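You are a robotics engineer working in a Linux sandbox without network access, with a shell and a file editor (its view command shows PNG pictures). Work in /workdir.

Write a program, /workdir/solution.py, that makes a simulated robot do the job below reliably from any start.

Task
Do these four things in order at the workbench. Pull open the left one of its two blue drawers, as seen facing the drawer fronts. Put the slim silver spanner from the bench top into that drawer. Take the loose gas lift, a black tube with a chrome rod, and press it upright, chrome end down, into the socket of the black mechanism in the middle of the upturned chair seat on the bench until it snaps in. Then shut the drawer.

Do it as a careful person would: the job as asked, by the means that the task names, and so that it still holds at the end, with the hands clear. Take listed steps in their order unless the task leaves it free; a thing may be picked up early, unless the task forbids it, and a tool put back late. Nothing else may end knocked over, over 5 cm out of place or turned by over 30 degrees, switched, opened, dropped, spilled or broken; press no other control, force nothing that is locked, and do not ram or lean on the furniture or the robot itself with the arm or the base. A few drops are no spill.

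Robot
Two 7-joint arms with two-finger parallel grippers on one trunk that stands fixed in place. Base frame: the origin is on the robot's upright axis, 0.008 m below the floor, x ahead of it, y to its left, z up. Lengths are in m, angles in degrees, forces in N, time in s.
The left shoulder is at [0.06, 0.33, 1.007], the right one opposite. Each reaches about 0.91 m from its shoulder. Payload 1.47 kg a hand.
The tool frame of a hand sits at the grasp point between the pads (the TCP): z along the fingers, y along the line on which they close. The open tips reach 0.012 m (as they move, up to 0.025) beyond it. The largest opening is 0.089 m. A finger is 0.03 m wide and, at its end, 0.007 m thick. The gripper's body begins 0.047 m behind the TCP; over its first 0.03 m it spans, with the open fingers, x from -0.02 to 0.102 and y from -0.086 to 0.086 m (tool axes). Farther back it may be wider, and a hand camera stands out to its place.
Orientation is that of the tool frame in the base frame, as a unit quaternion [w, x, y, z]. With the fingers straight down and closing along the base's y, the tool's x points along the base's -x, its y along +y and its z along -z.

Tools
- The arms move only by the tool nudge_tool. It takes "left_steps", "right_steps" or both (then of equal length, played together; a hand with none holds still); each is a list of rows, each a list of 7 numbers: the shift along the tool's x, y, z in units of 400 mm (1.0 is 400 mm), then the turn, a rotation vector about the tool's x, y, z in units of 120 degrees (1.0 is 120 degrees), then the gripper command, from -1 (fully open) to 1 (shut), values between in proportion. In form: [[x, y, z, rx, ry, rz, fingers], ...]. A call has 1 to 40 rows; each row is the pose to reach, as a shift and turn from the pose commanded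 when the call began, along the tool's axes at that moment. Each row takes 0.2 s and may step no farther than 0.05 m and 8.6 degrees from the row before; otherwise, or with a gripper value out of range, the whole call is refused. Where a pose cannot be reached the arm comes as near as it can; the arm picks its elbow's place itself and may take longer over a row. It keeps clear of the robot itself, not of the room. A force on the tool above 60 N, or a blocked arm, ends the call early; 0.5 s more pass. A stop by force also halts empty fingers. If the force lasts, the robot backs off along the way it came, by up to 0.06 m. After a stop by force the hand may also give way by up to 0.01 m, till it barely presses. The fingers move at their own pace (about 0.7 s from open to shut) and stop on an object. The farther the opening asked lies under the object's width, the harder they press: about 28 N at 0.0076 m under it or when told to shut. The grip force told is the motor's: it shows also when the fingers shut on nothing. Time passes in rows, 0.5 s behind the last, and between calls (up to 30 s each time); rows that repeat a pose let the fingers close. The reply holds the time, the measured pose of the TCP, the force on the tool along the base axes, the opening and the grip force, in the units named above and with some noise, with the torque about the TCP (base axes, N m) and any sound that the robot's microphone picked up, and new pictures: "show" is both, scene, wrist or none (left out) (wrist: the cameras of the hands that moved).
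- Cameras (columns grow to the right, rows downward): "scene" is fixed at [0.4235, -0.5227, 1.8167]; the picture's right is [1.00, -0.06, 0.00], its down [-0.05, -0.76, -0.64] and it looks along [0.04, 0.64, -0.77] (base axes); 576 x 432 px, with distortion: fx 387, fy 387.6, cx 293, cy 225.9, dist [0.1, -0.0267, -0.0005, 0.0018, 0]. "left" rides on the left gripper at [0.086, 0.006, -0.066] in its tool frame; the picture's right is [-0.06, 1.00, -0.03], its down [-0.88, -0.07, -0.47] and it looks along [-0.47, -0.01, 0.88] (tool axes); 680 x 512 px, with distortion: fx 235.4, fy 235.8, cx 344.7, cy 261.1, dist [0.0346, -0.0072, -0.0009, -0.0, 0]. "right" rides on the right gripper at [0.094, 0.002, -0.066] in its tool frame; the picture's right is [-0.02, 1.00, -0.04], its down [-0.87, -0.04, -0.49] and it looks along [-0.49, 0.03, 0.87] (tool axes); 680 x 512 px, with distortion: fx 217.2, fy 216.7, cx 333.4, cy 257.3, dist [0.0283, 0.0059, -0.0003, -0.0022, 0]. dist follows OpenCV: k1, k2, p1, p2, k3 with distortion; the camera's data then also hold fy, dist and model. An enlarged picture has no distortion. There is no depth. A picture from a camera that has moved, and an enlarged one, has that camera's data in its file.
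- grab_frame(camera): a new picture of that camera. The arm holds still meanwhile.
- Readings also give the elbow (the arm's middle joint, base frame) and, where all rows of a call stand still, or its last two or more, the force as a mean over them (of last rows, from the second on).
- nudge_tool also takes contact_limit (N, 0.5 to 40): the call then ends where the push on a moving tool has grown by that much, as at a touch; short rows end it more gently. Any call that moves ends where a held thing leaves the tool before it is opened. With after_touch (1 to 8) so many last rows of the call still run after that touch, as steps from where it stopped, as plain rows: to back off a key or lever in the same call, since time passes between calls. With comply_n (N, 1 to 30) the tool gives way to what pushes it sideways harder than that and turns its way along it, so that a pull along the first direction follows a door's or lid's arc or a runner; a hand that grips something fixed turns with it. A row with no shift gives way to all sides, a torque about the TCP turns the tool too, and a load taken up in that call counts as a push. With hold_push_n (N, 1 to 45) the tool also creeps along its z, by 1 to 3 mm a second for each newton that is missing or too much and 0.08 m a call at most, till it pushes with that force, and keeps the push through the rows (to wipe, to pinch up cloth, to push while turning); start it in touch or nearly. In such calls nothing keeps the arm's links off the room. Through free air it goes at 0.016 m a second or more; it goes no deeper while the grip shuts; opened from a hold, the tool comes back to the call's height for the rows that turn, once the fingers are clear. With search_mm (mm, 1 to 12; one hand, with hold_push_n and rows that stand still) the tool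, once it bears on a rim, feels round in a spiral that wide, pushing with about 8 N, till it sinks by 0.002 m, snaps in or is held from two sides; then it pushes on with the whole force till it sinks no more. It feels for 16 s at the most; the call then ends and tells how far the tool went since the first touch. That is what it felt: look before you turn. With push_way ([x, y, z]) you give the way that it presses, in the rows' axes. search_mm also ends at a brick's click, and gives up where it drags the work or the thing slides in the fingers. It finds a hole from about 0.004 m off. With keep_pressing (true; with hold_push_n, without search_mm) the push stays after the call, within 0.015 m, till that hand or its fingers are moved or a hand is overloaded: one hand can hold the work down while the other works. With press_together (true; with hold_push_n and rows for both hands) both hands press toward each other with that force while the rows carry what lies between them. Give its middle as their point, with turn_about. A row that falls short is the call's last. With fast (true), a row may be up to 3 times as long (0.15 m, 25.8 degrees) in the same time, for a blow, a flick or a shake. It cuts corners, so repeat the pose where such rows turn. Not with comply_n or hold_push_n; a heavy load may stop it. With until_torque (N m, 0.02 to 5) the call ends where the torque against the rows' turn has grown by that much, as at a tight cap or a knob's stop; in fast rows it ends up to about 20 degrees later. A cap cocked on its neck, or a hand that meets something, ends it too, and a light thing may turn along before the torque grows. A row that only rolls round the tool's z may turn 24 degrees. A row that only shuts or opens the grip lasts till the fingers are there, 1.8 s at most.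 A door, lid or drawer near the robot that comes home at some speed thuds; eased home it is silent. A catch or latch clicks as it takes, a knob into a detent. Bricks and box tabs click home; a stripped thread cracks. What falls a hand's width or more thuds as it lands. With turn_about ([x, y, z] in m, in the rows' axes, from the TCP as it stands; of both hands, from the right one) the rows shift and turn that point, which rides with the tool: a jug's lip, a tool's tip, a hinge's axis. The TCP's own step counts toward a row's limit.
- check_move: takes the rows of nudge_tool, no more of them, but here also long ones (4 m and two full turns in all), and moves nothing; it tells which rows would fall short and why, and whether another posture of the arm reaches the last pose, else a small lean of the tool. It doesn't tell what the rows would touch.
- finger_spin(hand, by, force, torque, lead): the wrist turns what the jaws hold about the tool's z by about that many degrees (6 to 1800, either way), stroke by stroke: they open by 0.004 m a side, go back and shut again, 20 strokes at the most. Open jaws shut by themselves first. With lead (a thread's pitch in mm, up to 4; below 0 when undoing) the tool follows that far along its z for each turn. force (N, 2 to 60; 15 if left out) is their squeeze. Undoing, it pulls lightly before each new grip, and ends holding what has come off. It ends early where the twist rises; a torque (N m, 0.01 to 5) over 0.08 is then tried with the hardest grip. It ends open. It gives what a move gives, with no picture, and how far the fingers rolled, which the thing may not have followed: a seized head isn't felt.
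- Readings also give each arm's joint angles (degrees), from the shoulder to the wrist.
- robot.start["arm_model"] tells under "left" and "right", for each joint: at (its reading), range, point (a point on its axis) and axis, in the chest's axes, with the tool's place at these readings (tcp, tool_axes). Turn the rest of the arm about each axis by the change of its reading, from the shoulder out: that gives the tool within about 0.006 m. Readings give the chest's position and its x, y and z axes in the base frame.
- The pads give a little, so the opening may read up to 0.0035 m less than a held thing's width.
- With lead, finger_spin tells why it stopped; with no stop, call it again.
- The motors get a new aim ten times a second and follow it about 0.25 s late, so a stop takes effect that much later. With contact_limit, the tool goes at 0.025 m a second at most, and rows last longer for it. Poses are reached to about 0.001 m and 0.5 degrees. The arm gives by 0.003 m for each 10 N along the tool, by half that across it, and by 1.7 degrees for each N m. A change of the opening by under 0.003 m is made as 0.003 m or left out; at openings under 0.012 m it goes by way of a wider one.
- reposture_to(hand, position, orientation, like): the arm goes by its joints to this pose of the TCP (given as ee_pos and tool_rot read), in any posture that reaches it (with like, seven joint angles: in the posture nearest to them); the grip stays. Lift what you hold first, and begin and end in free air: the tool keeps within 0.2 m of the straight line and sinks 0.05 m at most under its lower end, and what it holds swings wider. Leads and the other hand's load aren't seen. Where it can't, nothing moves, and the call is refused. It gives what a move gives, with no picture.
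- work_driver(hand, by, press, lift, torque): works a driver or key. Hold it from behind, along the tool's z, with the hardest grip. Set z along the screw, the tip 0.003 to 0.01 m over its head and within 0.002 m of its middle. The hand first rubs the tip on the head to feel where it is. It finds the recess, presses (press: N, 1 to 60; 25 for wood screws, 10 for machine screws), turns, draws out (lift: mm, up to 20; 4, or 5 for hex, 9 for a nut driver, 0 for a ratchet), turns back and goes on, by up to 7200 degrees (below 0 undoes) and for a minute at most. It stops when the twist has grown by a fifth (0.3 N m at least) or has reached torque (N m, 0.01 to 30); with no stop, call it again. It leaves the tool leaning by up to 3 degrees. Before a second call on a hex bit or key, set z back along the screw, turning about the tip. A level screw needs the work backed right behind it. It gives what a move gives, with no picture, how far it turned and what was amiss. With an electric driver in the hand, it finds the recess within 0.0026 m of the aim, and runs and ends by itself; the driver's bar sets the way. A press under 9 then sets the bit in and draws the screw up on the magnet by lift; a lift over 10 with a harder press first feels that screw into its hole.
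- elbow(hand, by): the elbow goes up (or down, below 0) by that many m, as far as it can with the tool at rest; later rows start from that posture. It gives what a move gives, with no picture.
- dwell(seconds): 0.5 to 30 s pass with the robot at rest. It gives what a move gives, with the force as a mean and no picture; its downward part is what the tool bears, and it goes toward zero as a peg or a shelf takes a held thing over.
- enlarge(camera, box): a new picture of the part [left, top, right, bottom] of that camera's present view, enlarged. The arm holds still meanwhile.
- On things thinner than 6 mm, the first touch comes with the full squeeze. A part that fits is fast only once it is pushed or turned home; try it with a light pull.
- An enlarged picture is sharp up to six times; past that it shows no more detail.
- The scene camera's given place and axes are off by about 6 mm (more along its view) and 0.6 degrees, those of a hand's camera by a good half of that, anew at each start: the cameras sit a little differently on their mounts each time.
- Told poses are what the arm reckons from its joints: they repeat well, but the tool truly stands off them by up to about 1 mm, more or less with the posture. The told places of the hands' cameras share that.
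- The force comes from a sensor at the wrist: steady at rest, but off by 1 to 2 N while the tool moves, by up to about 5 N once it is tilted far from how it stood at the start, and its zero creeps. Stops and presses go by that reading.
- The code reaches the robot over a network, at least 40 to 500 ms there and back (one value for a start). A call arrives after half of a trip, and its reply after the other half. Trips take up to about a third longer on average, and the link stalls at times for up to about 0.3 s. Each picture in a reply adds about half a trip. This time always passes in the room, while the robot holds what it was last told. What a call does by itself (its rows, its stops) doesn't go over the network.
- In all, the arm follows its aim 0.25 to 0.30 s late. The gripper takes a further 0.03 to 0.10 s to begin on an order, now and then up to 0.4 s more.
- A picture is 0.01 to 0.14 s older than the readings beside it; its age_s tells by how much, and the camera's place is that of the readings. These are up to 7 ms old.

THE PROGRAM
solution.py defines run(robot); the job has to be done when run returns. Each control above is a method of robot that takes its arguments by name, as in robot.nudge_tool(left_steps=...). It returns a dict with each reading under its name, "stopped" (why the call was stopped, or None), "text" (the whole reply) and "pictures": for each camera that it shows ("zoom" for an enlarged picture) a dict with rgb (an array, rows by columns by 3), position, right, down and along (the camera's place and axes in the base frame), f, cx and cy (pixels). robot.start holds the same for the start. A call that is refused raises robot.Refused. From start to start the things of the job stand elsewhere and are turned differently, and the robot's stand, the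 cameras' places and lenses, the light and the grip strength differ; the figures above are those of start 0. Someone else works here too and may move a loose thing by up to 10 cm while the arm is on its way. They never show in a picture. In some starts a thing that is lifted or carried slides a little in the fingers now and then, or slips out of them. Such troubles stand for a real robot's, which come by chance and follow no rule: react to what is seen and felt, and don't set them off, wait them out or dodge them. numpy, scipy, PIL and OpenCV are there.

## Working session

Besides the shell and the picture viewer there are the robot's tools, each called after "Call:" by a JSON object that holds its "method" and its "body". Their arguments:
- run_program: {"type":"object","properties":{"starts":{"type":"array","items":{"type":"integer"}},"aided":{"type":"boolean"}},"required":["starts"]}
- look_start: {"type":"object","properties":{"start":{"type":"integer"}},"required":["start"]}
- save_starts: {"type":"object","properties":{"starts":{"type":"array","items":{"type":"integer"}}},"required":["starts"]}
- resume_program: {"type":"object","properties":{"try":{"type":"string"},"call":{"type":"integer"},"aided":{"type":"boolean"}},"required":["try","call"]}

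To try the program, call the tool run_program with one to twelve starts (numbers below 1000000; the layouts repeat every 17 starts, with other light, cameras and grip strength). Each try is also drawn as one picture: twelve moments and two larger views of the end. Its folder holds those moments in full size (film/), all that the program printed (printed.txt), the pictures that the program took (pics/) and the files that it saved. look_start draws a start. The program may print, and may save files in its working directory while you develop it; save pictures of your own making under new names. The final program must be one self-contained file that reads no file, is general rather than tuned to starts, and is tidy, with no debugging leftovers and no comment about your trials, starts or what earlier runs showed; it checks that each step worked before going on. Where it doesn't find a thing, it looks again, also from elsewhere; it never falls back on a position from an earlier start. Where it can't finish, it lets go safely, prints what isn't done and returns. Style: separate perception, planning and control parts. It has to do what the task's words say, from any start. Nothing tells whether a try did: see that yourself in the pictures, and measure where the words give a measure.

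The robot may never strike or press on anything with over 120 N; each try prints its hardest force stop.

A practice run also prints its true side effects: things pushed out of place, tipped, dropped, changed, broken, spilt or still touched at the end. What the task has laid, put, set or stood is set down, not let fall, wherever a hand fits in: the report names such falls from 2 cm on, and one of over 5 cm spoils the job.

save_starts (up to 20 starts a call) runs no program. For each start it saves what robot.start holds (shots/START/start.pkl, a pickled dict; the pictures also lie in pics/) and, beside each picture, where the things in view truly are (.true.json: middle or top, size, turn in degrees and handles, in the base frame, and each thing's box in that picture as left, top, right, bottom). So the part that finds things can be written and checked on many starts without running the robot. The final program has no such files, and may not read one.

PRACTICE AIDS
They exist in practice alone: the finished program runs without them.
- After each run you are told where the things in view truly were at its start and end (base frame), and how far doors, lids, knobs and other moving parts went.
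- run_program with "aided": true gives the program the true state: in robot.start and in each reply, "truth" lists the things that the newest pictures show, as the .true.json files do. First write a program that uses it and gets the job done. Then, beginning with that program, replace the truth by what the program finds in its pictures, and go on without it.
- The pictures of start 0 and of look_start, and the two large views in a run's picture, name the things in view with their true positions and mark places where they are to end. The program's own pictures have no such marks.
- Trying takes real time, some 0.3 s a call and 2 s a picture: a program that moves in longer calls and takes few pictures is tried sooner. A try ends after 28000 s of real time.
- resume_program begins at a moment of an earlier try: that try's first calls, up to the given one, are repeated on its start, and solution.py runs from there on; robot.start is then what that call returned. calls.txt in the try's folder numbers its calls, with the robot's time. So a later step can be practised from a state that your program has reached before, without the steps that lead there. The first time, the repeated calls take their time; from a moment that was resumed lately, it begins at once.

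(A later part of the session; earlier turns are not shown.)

```bash
cd /workdir && wc -l src/*.py && cat src/10_head.py src/40_arm.py
```

```text
  151 src/10_head.py
  204 src/20_view.py
  101 src/22_bench.py
   94 src/24_things.py
   19 src/25_seat.py
   34 src/26_socket.py
  193 src/30_plan.py
  150 src/40_arm.py
  319 src/50_job.py
 1265 total
"""Open the left drawer, lay the spanner in it, press the gas lift into the seat, shut the drawer.

The file has four parts: geometry helpers, perception (pictures to places), planning (places to hand
poses) and control (hand poses to robot calls, with a check after each step).
Lengths are in m, forces in N, and angles in degrees unless they are joint vectors (radians).
"""
from contextlib import contextmanager, suppress
from dataclasses import dataclass, replace

import cv2
import numpy as np
from scipy import ndimage
from scipy.optimize import least_squares
from scipy.spatial.transform import Rotation

UP = np.array([0.0, 0.0, 1.0])

# The robot.
FULL_OPENING = 0.089
FINGER_HALF_WIDTH = 0.015
FINGER_THICKNESS = 0.007
STAND_FRONT = 0.16          # x of the front face of the beam that carries the arms

# The shapes of the things.
TUBE_RADIUS = 0.025
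TUBE_LENGTH = 0.22
TUBE_GRIP = 0.022           # from the rod's end of the tube to where the fingers take it
ROD_LENGTH = 0.174          # the part that stands out of the tube
SOCKET_RADIUS = 0.0155
SOCKET_DEPTH = 0.037
SPANNER_LENGTH = 0.175
SPANNER_WIDTH = 0.013
SEAT_WIDTH = 0.48
HANDLE_LENGTH = 0.14
HANDLE_RADIUS = 0.006
HANDLE_STANDOFF = 0.034     # from the middle of the bar to the drawer's face
TOP_SETBACK = 0.017         # from the middle of the shut drawer's bar to the top's front edge
DRAWER_WIDTH = 0.52
TUB_WIDTH = 0.45            # inside the drawer
TUB_HEIGHT = 0.11           # from its floor to the upper edge of its front
TUB_OFFSET = (0, 0.062, -0.044)     # from the bar to the front edge of its floor, in the bench's axes


# ======================================================================================================
# Geometry
# ======================================================================================================

def unit(v):
    v = np.asarray(v, float)
    return v / np.linalg.norm(v, axis=-1, keepdims=True)


def level(v):
    """The horizontal part of a vector."""
    return np.asarray(v, float) * [1, 1, 0]


def distance(a, b):
    return float(np.linalg.norm(np.asarray(a) - b))


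def angle_between(a, b):
    return float(np.degrees(np.arccos(np.clip(unit(a) @ unit(b), -1, 1))))


def heading(degrees):
    return np.array([np.cos(np.radians(degrees)), np.sin(np.radians(degrees)), 0.0])


def turn(axis, degrees):
    return Rotation.from_rotvec(unit(axis) * np.radians(degrees)).as_matrix()


def tool_axes(z, x):
    """The rotation whose third axis is z and whose first axis is as near to x as it can be."""
    z = unit(z)
    x = unit(x - z * (z @ x))
    return np.column_stack([x, np.cross(z, x), z])


def span(a, b, count):
    return np.linspace(np.asarray(a, float), np.asarray(b, float), count)


def grid(*values):
    """All combinations of the given coordinate values, one point a row."""
    return np.stack(np.meshgrid(*values, indexing="ij"), -1).reshape(-1, len(values))


def tip_reach(opening):
    """How far the fingertips stand beyond the TCP: the fingers swing on 55 mm links."""
    return np.sqrt(0.055 ** 2 - (opening / 2 - 0.009) ** 2) - 0.030


@dataclass(frozen=True)
class Pose:
    """A frame: its origin and, as columns, its axes."""
    position: np.ndarray
    axes: np.ndarray

    def to_base(self, points):
        return np.asarray(points, float) @ self.axes.T + self.position

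    def to_local(self, points):
        return (np.asarray(points, float) - self.position) @ self.axes

    def shifted(self, by):
        return replace(self, position=self.position + by)

    def at_height(self, z):
        return self.shifted((z - self.position[2]) * UP)


class Bench(Pose):
    """A frame on the top's front edge: x to the right as seen facing the drawers, y inward, z up."""

    @classmethod
    def facing(cls, point, inward):
        return cls(np.asarray(point, float), np.column_stack([np.cross(inward, UP), inward, UP]))

    @property
    def right(self):
        return self.axes[:, 0]

    @property
    def inward(self):
        return self.axes[:, 1]

    @property
    def top(self):
        return self.position[2]


@dataclass(frozen=True)
class Bar:
    """A long thing: a point on its axis and the axis' direction."""
    point: np.ndarray
    along: np.ndarray

    @property
    def frame(self):
        """For a lying bar: x along it, z up."""
        return Pose(self.point, tool_axes(UP, self.along))

    def seen_from(self, pose):
        return Bar(pose.to_local(self.point), self.along @ pose.axes)

    def riding_on(self, pose):
        return Bar(pose.to_base(self.point), pose.axes @ self.along)


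# ======================================================================================================
# Control
# ======================================================================================================

class Failure(Exception):
    """A step did not work."""


class Rig:
    """The link to the robot: its newest readings, the sounds heard, and the scene camera."""

    def __init__(self, robot):
        self.robot = robot
        self.readings = robot.start
        self.sounds = []
        self.right, self.left = self.arms = Arm(self, "right"), Arm(self, "left")

    def act(self, tool, **arguments):
        self.readings = getattr(self.robot, tool)(**arguments)
        if self.readings.get("heard"):
            self.sounds.append(str(self.readings["heard"]))
        return self.readings["stopped"]

    def picture(self, camera):
        return self.robot.grab_frame(camera=camera)["pictures"][camera]

    def enlarged(self, camera, view, centre, width):
        """An enlarged picture that spans at least this width round a point."""
        height = np.clip(view.focal[1] * width / max((centre - view.position) @ view.axes[:, 2], 0.01),
                         view.size[1] / 6, view.size[1] - 2)
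        half = view.size * height / view.size[1] / 2
        middle = np.clip(view.project(centre), half, view.size - half)
        box = [int(v) for v in (*(middle - half), *(middle + half))]
        return self.robot.enlarge(camera=camera, box=box)["pictures"]["zoom"]


class Arm:
    """One arm with its gripper and camera."""

    def __init__(self, rig, name):
        self.rig, self.name = rig, name
        start = rig.readings
        chest = Pose(np.array(start["chest position"]), np.array(start["chest axes"]).T)
        self.chain = Chain(start["arm_model"][name], chest)
        self.asked_opening = 0.0 if self.reading("grasp_force") > 10 else min(self.opening, FULL_OPENING)
        self.mount_shift, self.tones = np.zeros(3), None

    def reading(self, key):
        return np.array(self.rig.readings[f"{self.name}_{key}"], float)

    @property
    def pose(self):
        return Pose(self.reading("ee_pos"), Rotation.from_quat(np.roll(self.reading("tool_rot"), -1)).as_matrix())

    @property
    def opening(self):
        return float(self.reading("width"))

    @property
    def force(self):
        return self.reading("force")

    def view(self, picture):
        return View(picture, self.pose, self.opening, self.mount_shift, self.tones)

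    def calibrate(self, picture):
        """Takes the camera's tones and its true place from a picture of the bench and the open fingers."""
        view = View(picture, self.pose)
        self.tones, shift = view.tones, find_mount_shift([view])
        if shift is not None:
            self.mount_shift = shift

    def look(self):
        return self.view(self.rig.picture(self.name))

    def look_from(self, pose):
        self.go(pose, eased=True)
        return self.look()

    def look_closer(self, view, centre, width):
        return self.view(self.rig.enlarged(self.name, view, centre, width))

    def _rows(self, poses):
        now = self.pose
        fingers = np.clip(1 - 2 * self.asked_opening / FULL_OPENING, -1, 1)
        rows = [[*now.to_local(pose.position) / 0.4,
                 *Rotation.from_matrix(now.axes.T @ pose.axes).as_rotvec(degrees=True) / 120, fingers]
                for pose in poses]
        return {f"{self.name}_steps": np.array(rows).tolist()}

    def follow(self, poses, **options):
        """Goes through the poses, one a row. Returns why it was stopped, or None."""
        for first in range(0, len(poses), 40):
            if first and distance(self.pose.position, poses[first - 1].position) > 0.012:
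                return "the arm fell short"
            stopped = self.rig.act("nudge_tool", **self._rows(poses[first:first + 40]), **options)
            if stopped:
                return stopped
        return None

    def move(self, pose, step=0.035, turn_step=7, eased=False, opening=None, **options):
        if opening is not None:
            self.asked_opening = opening
        return self.follow(between(self.pose, pose, step, turn_step, eased), **options)

    def go(self, *poses, **options):
        """Moves that have to arrive."""
        for pose in poses:
            stopped = self.move(pose, **options)
            if stopped or distance(self.pose.position, pose.position) > 0.015:
                raise Failure(f"the {self.name} hand did not get where it should: {stopped or 'out of reach'}")

    def touch(self, shift, force):
        """Creeps along until the push has grown by this force, and tells whether it did."""
        return bool(self.move(self.pose.shifted(shift), step=0.0021, contact_limit=force))

    def grip(self, opening, **options):
        return self.move(self.pose, opening=opening, **options)

    def holds(self, width):
        return self.asked_opening == 0 and abs(self.opening - width) < 0.005

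    def can_reach(self, *poses):
        return "every row is in reach" in self.rig.robot.check_move(**self._rows(poses))["text"]

    def travel(self, pose):
        """Goes through free air to a pose, and into a relaxed posture if there is a way to it."""
        joints = self.chain.posture(pose)
        if joints is None:
            raise Failure(f"a pose is out of the {self.name} arm's reach")
        goal = dict(hand=self.name, position=pose.position.tolist(),
                    orientation=np.roll(Rotation.from_matrix(pose.axes).as_quat(), 1).tolist())
        for wish in (dict(like=np.degrees(joints).tolist()), {}):
            with suppress(self.rig.robot.Refused):
                if stopped := self.rig.act("reposture_to", **goal, **wish):
                    raise Failure(f"the {self.name} arm was stopped on its way: {stopped}")
                return
        self.go(pose)

    def rest(self):
        """Rises clear of the work and goes to the rest pose with open fingers."""
        home = rest_pose(self.chain)
        if self.pose.position[2] < home.position[2] - 0.25:
            self.move(self.chain.within_reach(self.pose.at_height(home.position[2] - 0.22)), step=0.025)
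        if self.asked_opening < FULL_OPENING - 0.002:
            self.grip(FULL_OPENING)
        if distance(self.pose.position, home.position) > 0.02:
            self.travel(home)
```

```bash
cd /workdir && cat src/50_job.py src/30_plan.py
```

```text
def survey(rig):
    """Finds the bench and, roughly, the left drawer's handle; the hands look round until they see both."""
    pictures = rig.readings["pictures"]
    for degrees in (None, 30, 70, -30):
        if degrees is not None:
            for arm in rig.arms:
                arm.travel(rest_pose(arm.chain, degrees))
            pictures = {camera: rig.picture(camera) for camera in ("scene", "left", "right")}
        for arm in rig.arms:
            arm.calibrate(pictures[arm.name])
        views = [arm.view(pictures[arm.name]) for arm in rig.arms] + [View(pictures["scene"])]
        bench = find_bench(views)
        for view in views if bench else ():
            front = find_left_drawer(view, bench)
            if front is not None:
                return bench, front - HANDLE_STANDOFF / 2 * (bench.inward + UP)
    raise Failure("the bench with the blue drawers was not found")


class Drawer:
    """Works the drawer with one arm."""

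    GRIP_OPENING = 0.034

    def __init__(self, arm, bench, rough_handle):
        self.arm = arm
        arm.travel(handle_entry(bench, rough_handle))
        for aside in (0.0, 0.08, -0.08):
            high, low = handle_looks(bench, rough_handle, aside)
            views = [arm.look_from(high), arm.look_from(low)]
            handle = find_handle(views, bench, rough_handle)
            if handle is not None and distance(handle, rough_handle) < 0.15:
                self.bench = refine_bench(views[1], bench, handle)
                self.shut_handle = self.handle = handle
                return
        raise Failure("the left drawer's handle was not found")

    @property
    def floor(self):
        """A frame in the middle of the front edge of the drawer's floor."""
        return Pose(self.handle + self.bench.axes @ TUB_OFFSET, self.bench.axes)

    @property
    def gap(self):
        return (self.shut_handle - self.handle) @ self.bench.inward

    def _before_handle(self, away):
        pose = handle_pose(self.bench, self.handle)
        return pose.shifted(-away * pose.axes[:, 2])

    def _look_at_handle(self):
        """Sees how far the drawer stands out now."""
        for away, aside in ((0.05, 0), (0.07, 0.04), (0.05, -0.03)):
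            self.arm.move(self._before_handle(away).shifted(aside * self.bench.right), eased=True)
            view = self.arm.look()
            point = sight_handle(view, self.bench, self.handle)
            if point is not None:
                _, forward, up = (point - view.position) @ self.bench.axes
                LOG('   handle seen off by', (self.handle - point)[2] * forward / up)
                self.handle = self.handle + (self.handle - point)[2] * forward / up * self.bench.inward
                return
        raise Failure("the drawer's handle was not seen")

    @contextmanager
    def _holding_handle(self):
        """Takes the handle, and afterwards lets go, sees where the drawer stands and moves away."""
        arm, entry = self.arm, handle_entry(self.bench, self.shut_handle)
        if distance(arm.pose.position, self.handle) > 0.2:
            arm.travel(entry)
            arm.go(self._before_handle(0.05).shifted(0.1 * UP), eased=True)
        arm.grip(self.GRIP_OPENING)
        self._look_at_handle()
        try:
            arm.go(self._before_handle(0.04))
            arm.move(self._before_handle(0.006), step=0.004, contact_limit=6)
            arm.grip(0, comply_n=3)
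            if not arm.holds(2 * HANDLE_RADIUS):
                raise Failure("the fingers missed the drawer's handle")
            taken_at = arm.pose.position
            yield
            self.handle = self.handle + level(arm.pose.position - taken_at)
        finally:
            arm.grip(self.GRIP_OPENING)
            arm.move(arm.pose.shifted(-0.04 * arm.pose.axes[:, 2]), step=0.02)
        self._look_at_handle()
        arm.go(arm.pose.shifted(0.1 * UP), entry)

    def open(self):
        arm, inward = self.arm, self.bench.inward
        with self._holding_handle():
            start = arm.pose
            length = pull_length(self.bench, self.shut_handle) - self.gap
            while length > 0 and not arm.can_reach(*between(start, start.shifted(-length * inward), 0.03, 9)):
                length -= 0.01
            arm.move(start.shifted(-length * inward), step=0.012, eased=True, comply_n=5)
            run = level(start.position - arm.pose.position)
        if self.gap < 0.17:
            raise Failure("the drawer did not come out far enough")
        if np.linalg.norm(run) > 0.1:
            self.bench = Bench.facing(self.bench.position, unit(run))
        arm.rest()

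    def shut(self):
        arm, inward = self.arm, self.bench.inward
        with self._holding_handle():
            if self.gap > 0.02:
                arm.move(arm.pose.shifted((self.gap - 0.015) * inward), step=0.012, eased=True, comply_n=5)
            for _ in range(4):
                if arm.touch(0.05 * inward, 12):
                    break
        if self.gap > 0.008:
            raise Failure("the drawer did not go home")
        arm.rest()


def look_for(arm, bench, finder):
    """Looks over the bench top from one place after another until the finder sees its thing."""
    for pose in top_looks(arm.chain, bench):
        arm.travel(pose)
        if thing := finder(arm.look(), bench):
            return thing
    return None


def close_in(arm, bench, thing, finder, plan, height):
    """Brings the open hand over a thing and follows it until it lies still under the fingers."""
    arm.travel(arm.chain.within_reach(plan(thing).at_height(bench.top + 0.28)))
    for _ in range(5):
        before = thing
        thing = finder(arm.look_from(arm.chain.within_reach(plan(before).shifted(height * UP))), bench)
        if thing is None:
            break
        if distance(thing.point, before.point) < 0.015 and abs(thing.along @ before.along) > 0.995:
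            return thing, plan(thing)
    raise Failure("it is no longer where it was seen")


class Carry:
    """The way that a hand has come with its load, so that it can bring the load back and set it down."""

    def __init__(self, arm, width, release):
        self.arm, self.width, self.release = arm, width, release
        self.way = [arm.pose]

    def __enter__(self):
        return self

    def __exit__(self, error, *_):
        if error and self.arm.asked_opening == 0 and self.arm.opening > 0.005:
            for pose in reversed(self.way[1:]):
                self.arm.move(pose, step=0.02, turn_step=5, eased=True)
            self.arm.touch(self.way[0].position - 0.01 * UP - self.arm.pose.position, 5)
            self.let_go()

    def check(self):
        if not self.arm.holds(self.width):
            raise Failure("it is not in the fingers")

    def to(self, *poses, step=0.03):
        for pose in poses:
            self.arm.go(pose, step=step, turn_step=6, eased=True)
            self.way.append(pose)
            self.check()

    def let_go(self):
        self.arm.grip(self.release)


def take_spanner(rig, bench, spanner):
    """Grips the spanner with the arm that needs the least lean. Returns the arm, the spanner and the bench."""
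    def options(thing, arms):
        for lean in range(0, 51, 5):
            for arm in arms:
                if arm.chain.slack(spanner_grasp(arm.chain, thing, lean)) > 0.012:
                    return arm, spanner_grasp(arm.chain, thing, lean)
        raise Failure("the spanner is out of reach")

    arm = options(spanner, (rig.left, rig.right))[0]
    if arm is rig.right:
        rig.left.rest()
    spanner, grasp = close_in(arm, bench, spanner, find_spanner, lambda thing: options(thing, [arm])[1], 0.07)
    arm.go(grasp.shifted(0.055 * UP), opening=0.036)
    arm.go(grasp.shifted(0.012 * UP), step=0.005, contact_limit=5)
    if not arm.touch(-0.03 * UP, 4):
        raise Failure("the fingers did not meet the bench top")
    bench = bench.shifted((arm.pose.position - grasp.position)[2] * UP)
    arm.go(arm.pose.shifted(0.001 * UP))
    arm.look()
    arm.grip(0)
    return arm, Bar(level(spanner.point) + (bench.top + 0.003) * UP, spanner.along), bench


def stow_spanner(rig, drawer):
    rig.left.travel(drawer_look(drawer.bench, drawer.floor))
    floor = find_clutter(rig.left.look(), drawer.floor)
    spanner = look_for(rig.left, drawer.bench, find_spanner)
    if spanner is None:
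        raise Failure("the spanner was not found")
    arm, spanner, drawer.bench = take_spanner(rig, drawer.bench, spanner)
    with Carry(arm, SPANNER_WIDTH, 0.028) as carry:
        carry.check()
        grasp = arm.pose
        forward = -spanner.along * np.copysign(1, spanner.along @ drawer.bench.inward)
        carry.to(grasp.shifted(0.02 * forward + 0.003 * UP), step=0.01)
        carry.to(arm.pose.shifted(0.02 * UP), step=0.01)
        height = arm.pose.position[2]
        for place in spanner_places(grasp, spanner, drawer.bench, drawer.floor, *floor):
            way = [Pose(place.position, grasp.axes).at_height(height), place.at_height(height)]
            if arm.can_reach(*way, place):
                break
        else:
            raise Failure("there is no place for the spanner in the drawer")
        carry.to(*way)
        arm.look()
        arm.move(place.shifted(0.03 * UP), step=0.005, contact_limit=6)
        touched = arm.touch(-0.05 * UP, 4)
        carry.check()
        if not touched or arm.pose.position[2] > place.position[2] + 0.03:
            raise Failure("the spanner did not get down to the drawer's floor")
        arm.move(arm.pose.shifted(0.001 * UP))
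        carry.let_go()
    arm.rest()
    rig.left.travel(drawer_look(drawer.bench, drawer.floor))
    rig.left.look()


def locate_socket(arm, bench):
    for swing in (0, -20, 15):
        views = []
        for pose in seat_looks(arm.chain, bench, swing):
            arm.travel(pose)
            wide = arm.look()
            seat = find_seat([wide], bench)
            if seat is None:
                break
            views.append(arm.look_closer(wide, seat + 0.05 * UP, 0.3))
        rough = None if seat is None else find_socket(views, seat)
        if rough is None:
            continue
        poses = socket_looks(arm.chain, rough)
        views += [arm.look_closer(arm.look_from(pose), rough, 0.1) for pose in poses]
        arm.go(poses[0].shifted(0.15 * (UP - arm.chain.outward(rough))))
        socket = fit_socket(views, rough)
        if socket is not None:
            return socket
    raise Failure("the socket was not found")


def take_lift(arm, bench):
    """Grips the lying lift and returns it in the tool's frame."""
    def plan(thing):
        for grasp in lift_grasps(thing):
            if arm.chain.slack(grasp) > 0.012:
                return grasp
        raise Failure("the gas lift is out of reach")

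    lift = look_for(arm, bench, find_lift)
    if lift is None:
        raise Failure("the gas lift was not found")
    lift, grasp = close_in(arm, bench, lift, find_lift, plan, 0.09)
    arm.go(grasp.shifted(0.05 * UP))
    arm.go(grasp, step=0.005, contact_limit=5)
    arm.look()
    arm.grip(0)
    arm.look()
    held = lift.seen_from(arm.pose)
    return Bar(held.point * [1, 0, 1], unit(held.along * [1, 0, 1]))


def fit_lift(rig, bench, socket):
    arm = rig.left
    outward = arm.chain.outward(socket)
    held = take_lift(arm, bench)
    with Carry(arm, 2 * TUBE_RADIUS, FULL_OPENING) as carry:
        carry.check()
        carry.to(arm.pose.shifted(0.04 * UP), step=0.01)
        arm.look()
        raised = arm.chain.within_reach(arm.pose.at_height(bench.top + 0.2))
        carry.to(raised)
        staging = raised.at_height(socket[2] + 0.05).position
        carry.to(upright_pose(held, staging, arm.chain.outward(staging)))
        for tip in (socket - 0.17 * outward + 0.05 * UP, socket + 0.04 * UP, socket + 0.015 * UP, socket + 0.008 * UP):
            seen = find_held_lift(arm.look(), held.riding_on(arm.pose))
            LOG('held', held, seen and seen.seen_from(arm.pose))
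            held = seen.seen_from(arm.pose) if seen else held
            carry.to(upright_pose(held, tip, outward))
        arm.touch(-0.06 * UP, 8)
        LOG('depth', arm.pose.position - upright_pose(held, socket, outward).position)
        arm.look()
        for _ in range(9):
            if any("snap" in sound for sound in rig.sounds) or arm.force[2] > 42:
                break
            arm.touch(-0.03 * UP, 6)
        arm.look()
        if not any("snap" in sound for sound in rig.sounds):
            raise Failure("the gas lift did not snap in")
        carry.let_go()
    arm.go(arm.pose.shifted(-0.15 * outward), step=0.02)
    arm.look()
    arm.go(arm.pose.shifted(0.05 * UP - 0.15 * outward))
    arm.rest()


def run(robot):
    rig = Rig(robot)
    bench, handle = survey(rig)
    for arm in rig.arms:
        arm.rest()
    drawer = Drawer(rig.right, bench, handle)
    LOG('EST handle', drawer.handle.tolist(), drawer.bench.top)
    drawer.open()
    LOG('EST inward', drawer.bench.inward.tolist(), drawer.gap)
    stow_spanner(rig, drawer)
    LOG('EST top', drawer.bench.top)
    socket = locate_socket(rig.left, drawer.bench)
    LOG('EST socket', socket.tolist())
    fit_lift(rig, drawer.bench, socket)
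    drawer.shut()
    LOG('EST gap', drawer.gap)
# ======================================================================================================
# Planning
# ======================================================================================================

class Chain:
    """An arm's kinematics."""

    def __init__(self, model, chest):
        self.rest = np.radians(model["at"])
        self.limits = np.radians(model["range"]) + [0.08, -0.08]
        self.points = chest.to_base(model["point"])
        self.directions = unit(model["axis"]) @ chest.axes.T
        self.tool = Pose(chest.to_base(model["tcp"]), chest.axes @ np.array(model["tool_axes"]).T)
        self.shoulder, elbow, wrist = self.points[[0, 3, 5]]
        self.length = distance(self.shoulder, elbow) + distance(elbow, wrist)
        offset = self.tool.to_local(wrist)
        self.wrist_back, self.wrist_aside = -offset[2], np.hypot(*offset[:2])

    def slack(self, pose):
        """How much farther the arm could stretch at this pose; below zero the pose is out of reach."""
        x, y, z = pose.to_local(self.shoulder)
        return self.length - np.hypot(z + self.wrist_back, np.hypot(x, y) - self.wrist_aside)

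    def outward(self, point):
        return unit(level(point - self.shoulder))

    def within_reach(self, pose):
        """The pose, drawn toward the shoulder as far as the arm needs it."""
        for _ in range(4):
            pose = pose.shifted(-max(0.015 - self.slack(pose), 0) * self.outward(pose.position))
        return pose

    def forward(self, joints):
        """For rows of joint angles: the TCP, the tool's axes, and each joint's point and direction."""
        rotation, shift = np.tile(np.eye(3), (len(joints), 1, 1)), np.zeros((len(joints), 3))
        points, directions = [], []
        for point, direction, angle in zip(self.points, self.directions, (joints - self.rest).T):
            points.append(rotation @ point + shift)
            directions.append(rotation @ direction)
            rotation = rotation @ Rotation.from_rotvec(angle[:, None] * direction).as_matrix()
            shift = points[-1] - rotation @ point
        return (rotation @ self.tool.position + shift, rotation @ self.tool.axes,
                np.stack(points, 1), np.stack(directions, 1))

    def posture(self, pose):
        """Joint angles for a pose with the elbow high and the joints far from their ends, or None."""
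        joints = 0.7 * np.random.default_rng(0).uniform(*self.limits.T, (120, 7))
        for _ in range(70):
            tcp, axes, points, directions = self.forward(joints)
            twist = Rotation.from_matrix(pose.axes @ axes.transpose(0, 2, 1)).as_rotvec()
            error = np.hstack([pose.position - tcp, 0.3 * twist])
            effect = np.concatenate([np.cross(directions, tcp[:, None] - points), 0.3 * directions], 2)
            damped = effect.transpose(0, 2, 1) @ effect + 2e-4 * np.eye(6)
            step = (effect @ np.linalg.solve(damped, error[..., None]))[..., 0]
            step /= np.maximum(1, np.abs(step).max(1, keepdims=True) / 0.4)
            joints = np.clip(joints + step, *self.limits.T)
        reached = np.linalg.norm(error, axis=1) < 0.002
        strain = ((2 * (joints - self.limits.mean(1)) / np.ptp(self.limits, axis=1)) ** 2).sum(1)
        return joints[np.argmin(strain - 3 * points[:, 3, 2] + 1e3 * ~reached)] if reached.any() else None


def pitched(forward, degrees):
    """Tool axes that point forward and down by so many degrees, with the camera on the upper side."""
    c, s = heading(degrees)[:2]
    return tool_axes(c * forward - s * UP, s * forward + c * UP)


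def between(start, end, step, turn_step, eased=False):
    """Poses on the straight way from one pose to another, no farther apart than the steps."""
    twist = Rotation.from_matrix(start.axes.T @ end.axes).as_rotvec()
    count = max(distance(start.position, end.position) / step, np.degrees(np.linalg.norm(twist)) / turn_step)
    parts = np.linspace(0, 1, int(np.ceil(count * (1.5 if eased else 1) + 1e-6)) + 1)[1:]
    if eased:
        parts = parts * parts * (3 - 2 * parts)
    return [Pose(start.position + part * (end.position - start.position),
                 start.axes @ Rotation.from_rotvec(part * twist).as_matrix()) for part in parts]


def hand_hull():
    """Points round the gripper, its camera and the wrist (tool axes), with the fingers a third open."""
    boxes = [((-0.015, 0.015), 0.03, (-0.015, 0.025)), ((-0.02, 0.02), 0.057, (-0.06, -0.015)),
             ((-0.04, 0.04), 0.05, (-0.08, -0.045)), ((-0.065, 0.05), 0.05, (-0.2, -0.08)),
             ((0.04, 0.115), 0.04, (-0.1, -0.05))]
    return np.vstack([grid(x, [-y, y], np.linspace(*z, 8)) for x, y, z in boxes])


def rest_pose(chain, degrees=None):
    """High ahead of the arm's own shoulder and clear of the other arm, looking down along a heading."""
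    forward = heading(10 * np.sign(chain.shoulder[1]))
    facing = forward if degrees is None else heading(degrees)
    return Pose(chain.shoulder + 0.38 * forward + 0.16 * UP, pitched(facing, 70))


def handle_pose(bench, point, pitch=45):
    """The hand faces the drawer from above, with the fingers closing across its bar."""
    return Pose(point, tool_axes(pitched(bench.inward, pitch)[:, 2], -bench.right))


def handle_looks(bench, handle, aside):
    """A high and a low pose to see the handle from; the low one has the camera just under the top's level."""
    return [handle_pose(bench, handle + bench.axes @ [aside, -away, up], pitch)
            for away, up, pitch in ((0.14, 0.135, 35), (0.14, 0.03, 30))]


def handle_entry(bench, handle):
    """A pose in free air over the drawer, from which the hand comes down to the handle."""
    return handle_pose(bench, handle - 0.12 * bench.inward + 0.27 * UP, 35)


def drawer_look(bench, drawer):
    return Pose(drawer.to_base([0, 0.03, 0.32]), pitched(bench.inward, 75))


def pull_length(bench, handle):
    """How far the drawer may come out before the corner of its front nears the robot's stand."""
    corners = [handle + bench.axes @ [side * DRAWER_WIDTH / 2, HANDLE_STANDOFF, 0] for side in (-1, 1)]
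    room = min(corner[0] for corner in corners) - STAND_FRONT - 0.02
    return min(0.26, room / max(bench.inward[0], 0.1))


def top_looks(chain, bench):
    """Poses that show the front part of the bench top, the stretch over the drawer first."""
    for along, inward in ((0, 0.15), (-0.25, 0.12), (0.2, 0.2), (-0.1, 0.02), (-0.5, 0.2)):
        spot = bench.to_base([along, inward, 0])
        outward = chain.outward(spot)
        yield chain.within_reach(Pose(spot - 0.13 * outward + 0.3 * UP, pitched(outward, 65)))


def seat_looks(chain, bench, swing):
    """Two poses high over the bench, well apart, that look across it."""
    return [Pose(chain.shoulder + 0.5 * turn(UP, degrees) @ bench.inward,
                 pitched(turn(UP, 0.3 * degrees - 15) @ bench.inward, 35)).at_height(bench.top + 0.55)
            for degrees in (swing - 45, swing)]


def socket_looks(chain, socket):
    """A flat and a steep view of the socket from near by."""
    outward = chain.outward(socket)
    return [chain.within_reach(Pose(socket - back * outward + up * UP, pitched(outward, pitch)))
            for back, up, pitch in ((0.17, 0.1, 15), (0.05, 0.13, 10))]


def spanner_grasp(chain, spanner, lean):
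    """Fingers across the shank with their tips at its underside, the wrist leaning toward the shoulder."""
    along = spanner.along * np.copysign(1, spanner.along @ chain.outward(spanner.point))
    axes = pitched(along, 90 - lean)
    tips = spanner.point + (FINGER_HALF_WIDTH * axes[2, 0] - 0.003) * UP
    return Pose(tips - tip_reach(SPANNER_WIDTH) * axes[:, 2], axes)


def lift_grasps(lift):
    """Grasps on the tube near its balance point with the camera on the tube's side, the straightest first."""
    for lean, roll in ((0, 0), (10, 0), (10, 12), (10, -12), (20, 0), (20, 15), (20, -15), (-8, 15), (-8, -15)):
        axes = turn(lift.along, roll) @ pitched(lift.along, 90 - lean)
        tips = grid([-FINGER_HALF_WIDTH, FINGER_HALF_WIDTH], np.array([-1, 1]) * (TUBE_RADIUS + FINGER_THICKNESS),
                    [tip_reach(2 * TUBE_RADIUS)])
        back = (-(tips @ axes[2]).min() + 0.004 - TUBE_RADIUS) / -axes[2, 2]
        yield Pose(lift.point + TUBE_GRIP * lift.along - back * axes[:, 2], axes)


def carried(hand, source, target):
    """Where the hand has to be to bring what it holds from one frame to another."""
    return Pose(target.to_base(source.to_local(hand.position)), target.axes @ source.axes.T @ hand.axes)


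def spanner_places(hand, spanner, bench, drawer, sheet, clutter):
    """Hand poses that lay the held spanner on the drawer's floor, clear of its walls, the freest first."""
    edge, top = drawer.to_local(bench.position)[1:]
    ends = grid([-SPANNER_LENGTH / 2, SPANNER_LENGTH / 2], [-0.015, 0.015], [0])
    body = np.vstack([spanner.frame.to_local(hand.to_base(hand_hull())), ends])
    places = []
    for degrees in (*range(-30, 31, 10), *range(150, 211, 10)):
        along, across = np.abs(sheet.stencil(SPANNER_LENGTH / 2 + 0.02, degrees))
        footprint = (along < SPANNER_LENGTH / 2 + 0.01) & (across < 0.018)
        fingers = (along < 0.022) & (across < 0.028)
        x, y, z = (body @ turn(UP, degrees).T).T
        low, under_top = z < TUB_HEIGHT + 0.01, z < top + 0.01
        room = np.min([sheet.a + x[low].min() + TUB_WIDTH / 2, TUB_WIDTH / 2 - sheet.a - x[low].max(),
                       sheet.b + y[low].min(), edge - sheet.b - y[under_top].max()], 0)
        cost = (correlate(clutter, share(footprint) + share(fingers))
                + 0.03 * ramp(room, 0.035, 0.01) + 2e-4 * abs((degrees + 90) % 180 - 90) + 9 * (room < 0.01))
        if cost.min() < 2:
            target = Bar(sheet.points[peak(-cost)] + 0.003 * UP, sheet.direction(degrees))
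            places.append((cost.min(), carried(hand, spanner.frame, target.frame)))
    return [pose for _, pose in sorted(places, key=lambda place: place[0])]


def upright_pose(held, tip, outward):
    """The hand's pose that stands the held lift (tool frame) upright on this point, reaching outward."""
    source = Pose(held.point - ROD_LENGTH * held.along, tool_axes(held.along, UP))
    return carried(Pose(np.zeros(3), np.eye(3)), source, Pose(tip, tool_axes(UP, outward)))
```

```bash
cd /workdir && cat dev/hook.py dev/lg.sh dev/mk.sh dev/build.sh dev/ed.py dev/common.py; ls runs | tail -20
```

```text
# ---- development hook (not part of the final program)
import pickle as _pk, sys as _sys, time as _time
np.set_printoptions(precision=4, suppress=True, linewidth=200)
_log = open("log.txt", "w")
def LOG(*a): print(*a, file=_log, flush=True)
def _where():
    f = _sys._getframe(2); out = []
    while f:
        n = f.f_code.co_name
        if n == 'run': break
        if n not in ('follow', 'move', '<listcomp>', '<lambda>', '<genexpr>', 'look', 'attempt'): out.append(n)
        f = f.f_back
    return '<'.join(out[:3])
_act = Rig.act
def _act2(self, tool, **kw):
    h = kw.get('hand') or ('left' if 'left_steps' in kw or tool == 'dwell' else 'right')
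    try: r = _act(self, tool, **kw)
    except Exception as e:
        LOG('REFUSED', _where(), tool, e); raise
    l = self.readings
    extra = {k: v for k, v in l.items() if not k.startswith(('left', 'right', 'chest', 'stop')) and k not in ('t', 'text', 'pictures', 'truth', 'arm_model')}
    LOG(l['t'], _where(), h[0], tool[:3], l[h + '_ee_pos'], 'F', l[h + '_force'], 'T', l[h + '_wrist_torque'], 'w', l[h + '_width'], 'q', [round(x) for x in l[h + '_joint angles']], (r or '')[:130], extra or '')
    return r
Rig.act = _act2
_view = Arm.view; _n = [0]; TAG = ['']; _truth = [None]
def _picture(self, camera):
    x = self.robot.grab_frame(camera=camera); _truth[0] = x.get('truth'); return x['pictures'][camera]
Rig.picture = _picture
def _view2(self, picture):
    v = _view(self, picture); _n[0] += 1
    name = 'v%03d_%s_%s.pkl' % (_n[0], self.name[0], TAG[0] or _where().replace('<', '-'))
    q = dict(picture); q['rgb'] = cv2.imencode('.png', np.asarray(picture['rgb']))[1]
    _pk.dump(dict(pic=q, p=v.hand.position, R=v.hand.axes, w=self.opening, shift=self.mount_shift, tones=self.tones, truth=_truth[0]), open(name, 'wb'))
    LOG('   view', name)
    return v
Arm.view = _view2
#!/bin/bash
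sed 's/  */ /g; s/\[ /[/g; s/ \]/]/g; s/, /,/g; s/array//g; s/stopped in row/row/; s/<[a-z_<]* / /; s/the commanded pose.*//' $1/log.txt | grep -v '^ view' | cut -c1-${2:-230}
#!/bin/bash
cd /workdir; bash dev/build.sh; cat dev/sol.py dev/hook.py $1 > solution.py; python -m pyflakes dev/sol.py 2>/dev/null; python -m py_compile solution.py
#!/bin/bash
cd /workdir; cat src/*.py > dev/sol.py
def sub(f,*prs):
    f='/workdir/'+f;s=open(f).read()
    for a,b in prs:
        assert a in s,(f,a);s=s.replace(a,b)
    open(f,'w').write(s)
def cut(f,a,b,new):
    f='/workdir/'+f;s=open(f).read();i=s.index(a);j=s.index(b,i) if b else len(s)
    open(f,'w').write(s[:i]+new+s[j:])
import pickle,json,numpy as np,cv2,glob,os
from PIL import Image
np.set_printoptions(precision=4,suppress=True,linewidth=160)
def load(s):
    d=pickle.load(open(f'/workdir/shots/{s}/start.pkl','rb'))
    T={}
    for c in ['scene','left','right']:
        for t in json.load(open(f'/workdir/shots/{s}/pics/000_{c}.true.json'))['things']: T[t['name']]=t
    return d,T
def frame(T):
    h=np.array(T['tool drawer']['handles'][0]);m=np.array(T['tilt mechanism']['centre'])
    c=np.array(T['tool drawer']['centre'])
    a=np.arctan2(*(m-h)[[1,0]])-np.arctan2(0.272,0.597)
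    n=np.array([np.cos(a),np.sin(a),0]);u=np.array([n[1],-n[0],0])
    o=h.copy();o[2]=m[2]-0.234
    return o,np.array([u,n,[0,0,1.]]).T
def proj(p,X):
    R=np.array([p['right'],p['down'],p['along']]);Y=(X-np.array(p['position']))@R.T
    x=Y[...,0]/Y[...,2];y=Y[...,1]/Y[...,2]
    k=p.get('dist',None)
    if k is not None:
        r=x*x+y*y;g=1+k[0]*r+k[1]*r*r+k[4]*r**3
        x,y=x*g+2*k[2]*x*y+k[3]*(r+2*x*x),y*g+k[2]*(r+2*y*y)+2*k[3]*x*y
    return np.stack([x*p['f']+p['cx'],y*p.get('fy',p['f'])+p['cy']],-1)
def lp(f):
    f=glob.glob(f if f.startswith('/') else '/workdir/runs/'+f)[0]
    p=json.load(open(f[:-4]+'.json'))
    p={k:(np.array(v) if isinstance(v,list) else v) for k,v in p.items()}
    p['rgb']=np.array(Image.open(f).convert('RGB'));return p
def ray(p,uv):
    K=np.array([[p['f'],0,p['cx']],[0,p.get('fy',p['f']),p['cy']],[0,0,1]])
    x=cv2.undistortPoints(np.array(uv,float).reshape(-1,1,2),K,np.array(p.get('dist',[0]*5),float)).reshape(-1,2)
    d=np.c_[x,np.ones(len(x))]@np.array([p['right'],p['down'],p['along']]);return d/np.linalg.norm(d,axis=1)[:,None]
def tri(obs):
    A=np.zeros((3,3));b=np.zeros(3)
    for p,uv in obs:
        d=ray(p,uv)[0];M=np.eye(3)-np.outer(d,d);A+=M;b+=M@p['position']
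    return np.linalg.solve(A,b)
def onz(p,uv,z):
    d=ray(p,uv);return p['position']+d*((z-p['position'][2])/d[:,2])[:,None]
def handpose(d,c):
    import sol
    q=d[c+'_tool_rot'];return sol.Pose(np.array(d[c+'_ee_pos']),sol.Rotation.from_quat([*q[1:],q[0]]).as_matrix())
def lv(f):
    import sol
    d=pickle.load(open(f,'rb'));p=dict(d['pic']);p['rgb']=cv2.imdecode(p['rgb'],1)
    v=sol.View(p,sol.Pose(d['p'],d['R']),d['w'],d['shift'],d.get('tones'));v.truth={t['name']:t for t in d['truth'] or []};v.file=f;return v
def views(run,tag): return [lv(f) for f in sorted(glob.glob(f'{run}/v*_{tag}.pkl'))]
def truebench(run):
    import sol
    d,T=load(int(run.split('start')[1])%17);o,B=frame(T);return sol.Bench(o,B),T
def save(ims,cols,f='/workdir/dev/v.png'):
    ims=[np.clip(i if i.ndim==3 else np.dstack([i]*3),0,255).astype('u1') for i in ims];h=max(i.shape[0] for i in ims);w=max(i.shape[1] for i in ims)
    out=np.zeros((h*((len(ims)+cols-1)//cols),w*cols,3),'u1')
    for k,i in enumerate(ims): out[k//cols*h:k//cols*h+i.shape[0],k%cols*w:k%cols*w+i.shape[1]]=i
    Image.fromarray(out).save(f)
RUNS=sorted(glob.glob('/workdir/runs/009_*'))
009_start12
009_start14
009_start18
009_start2
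009_start21
009_start22
009_start26
009_start27
009_start28
009_start32
009_start4
009_start9
010_start0
010_start12
011_start0
011_start11
011_start2
012_start0
012_start11
012_start2
```

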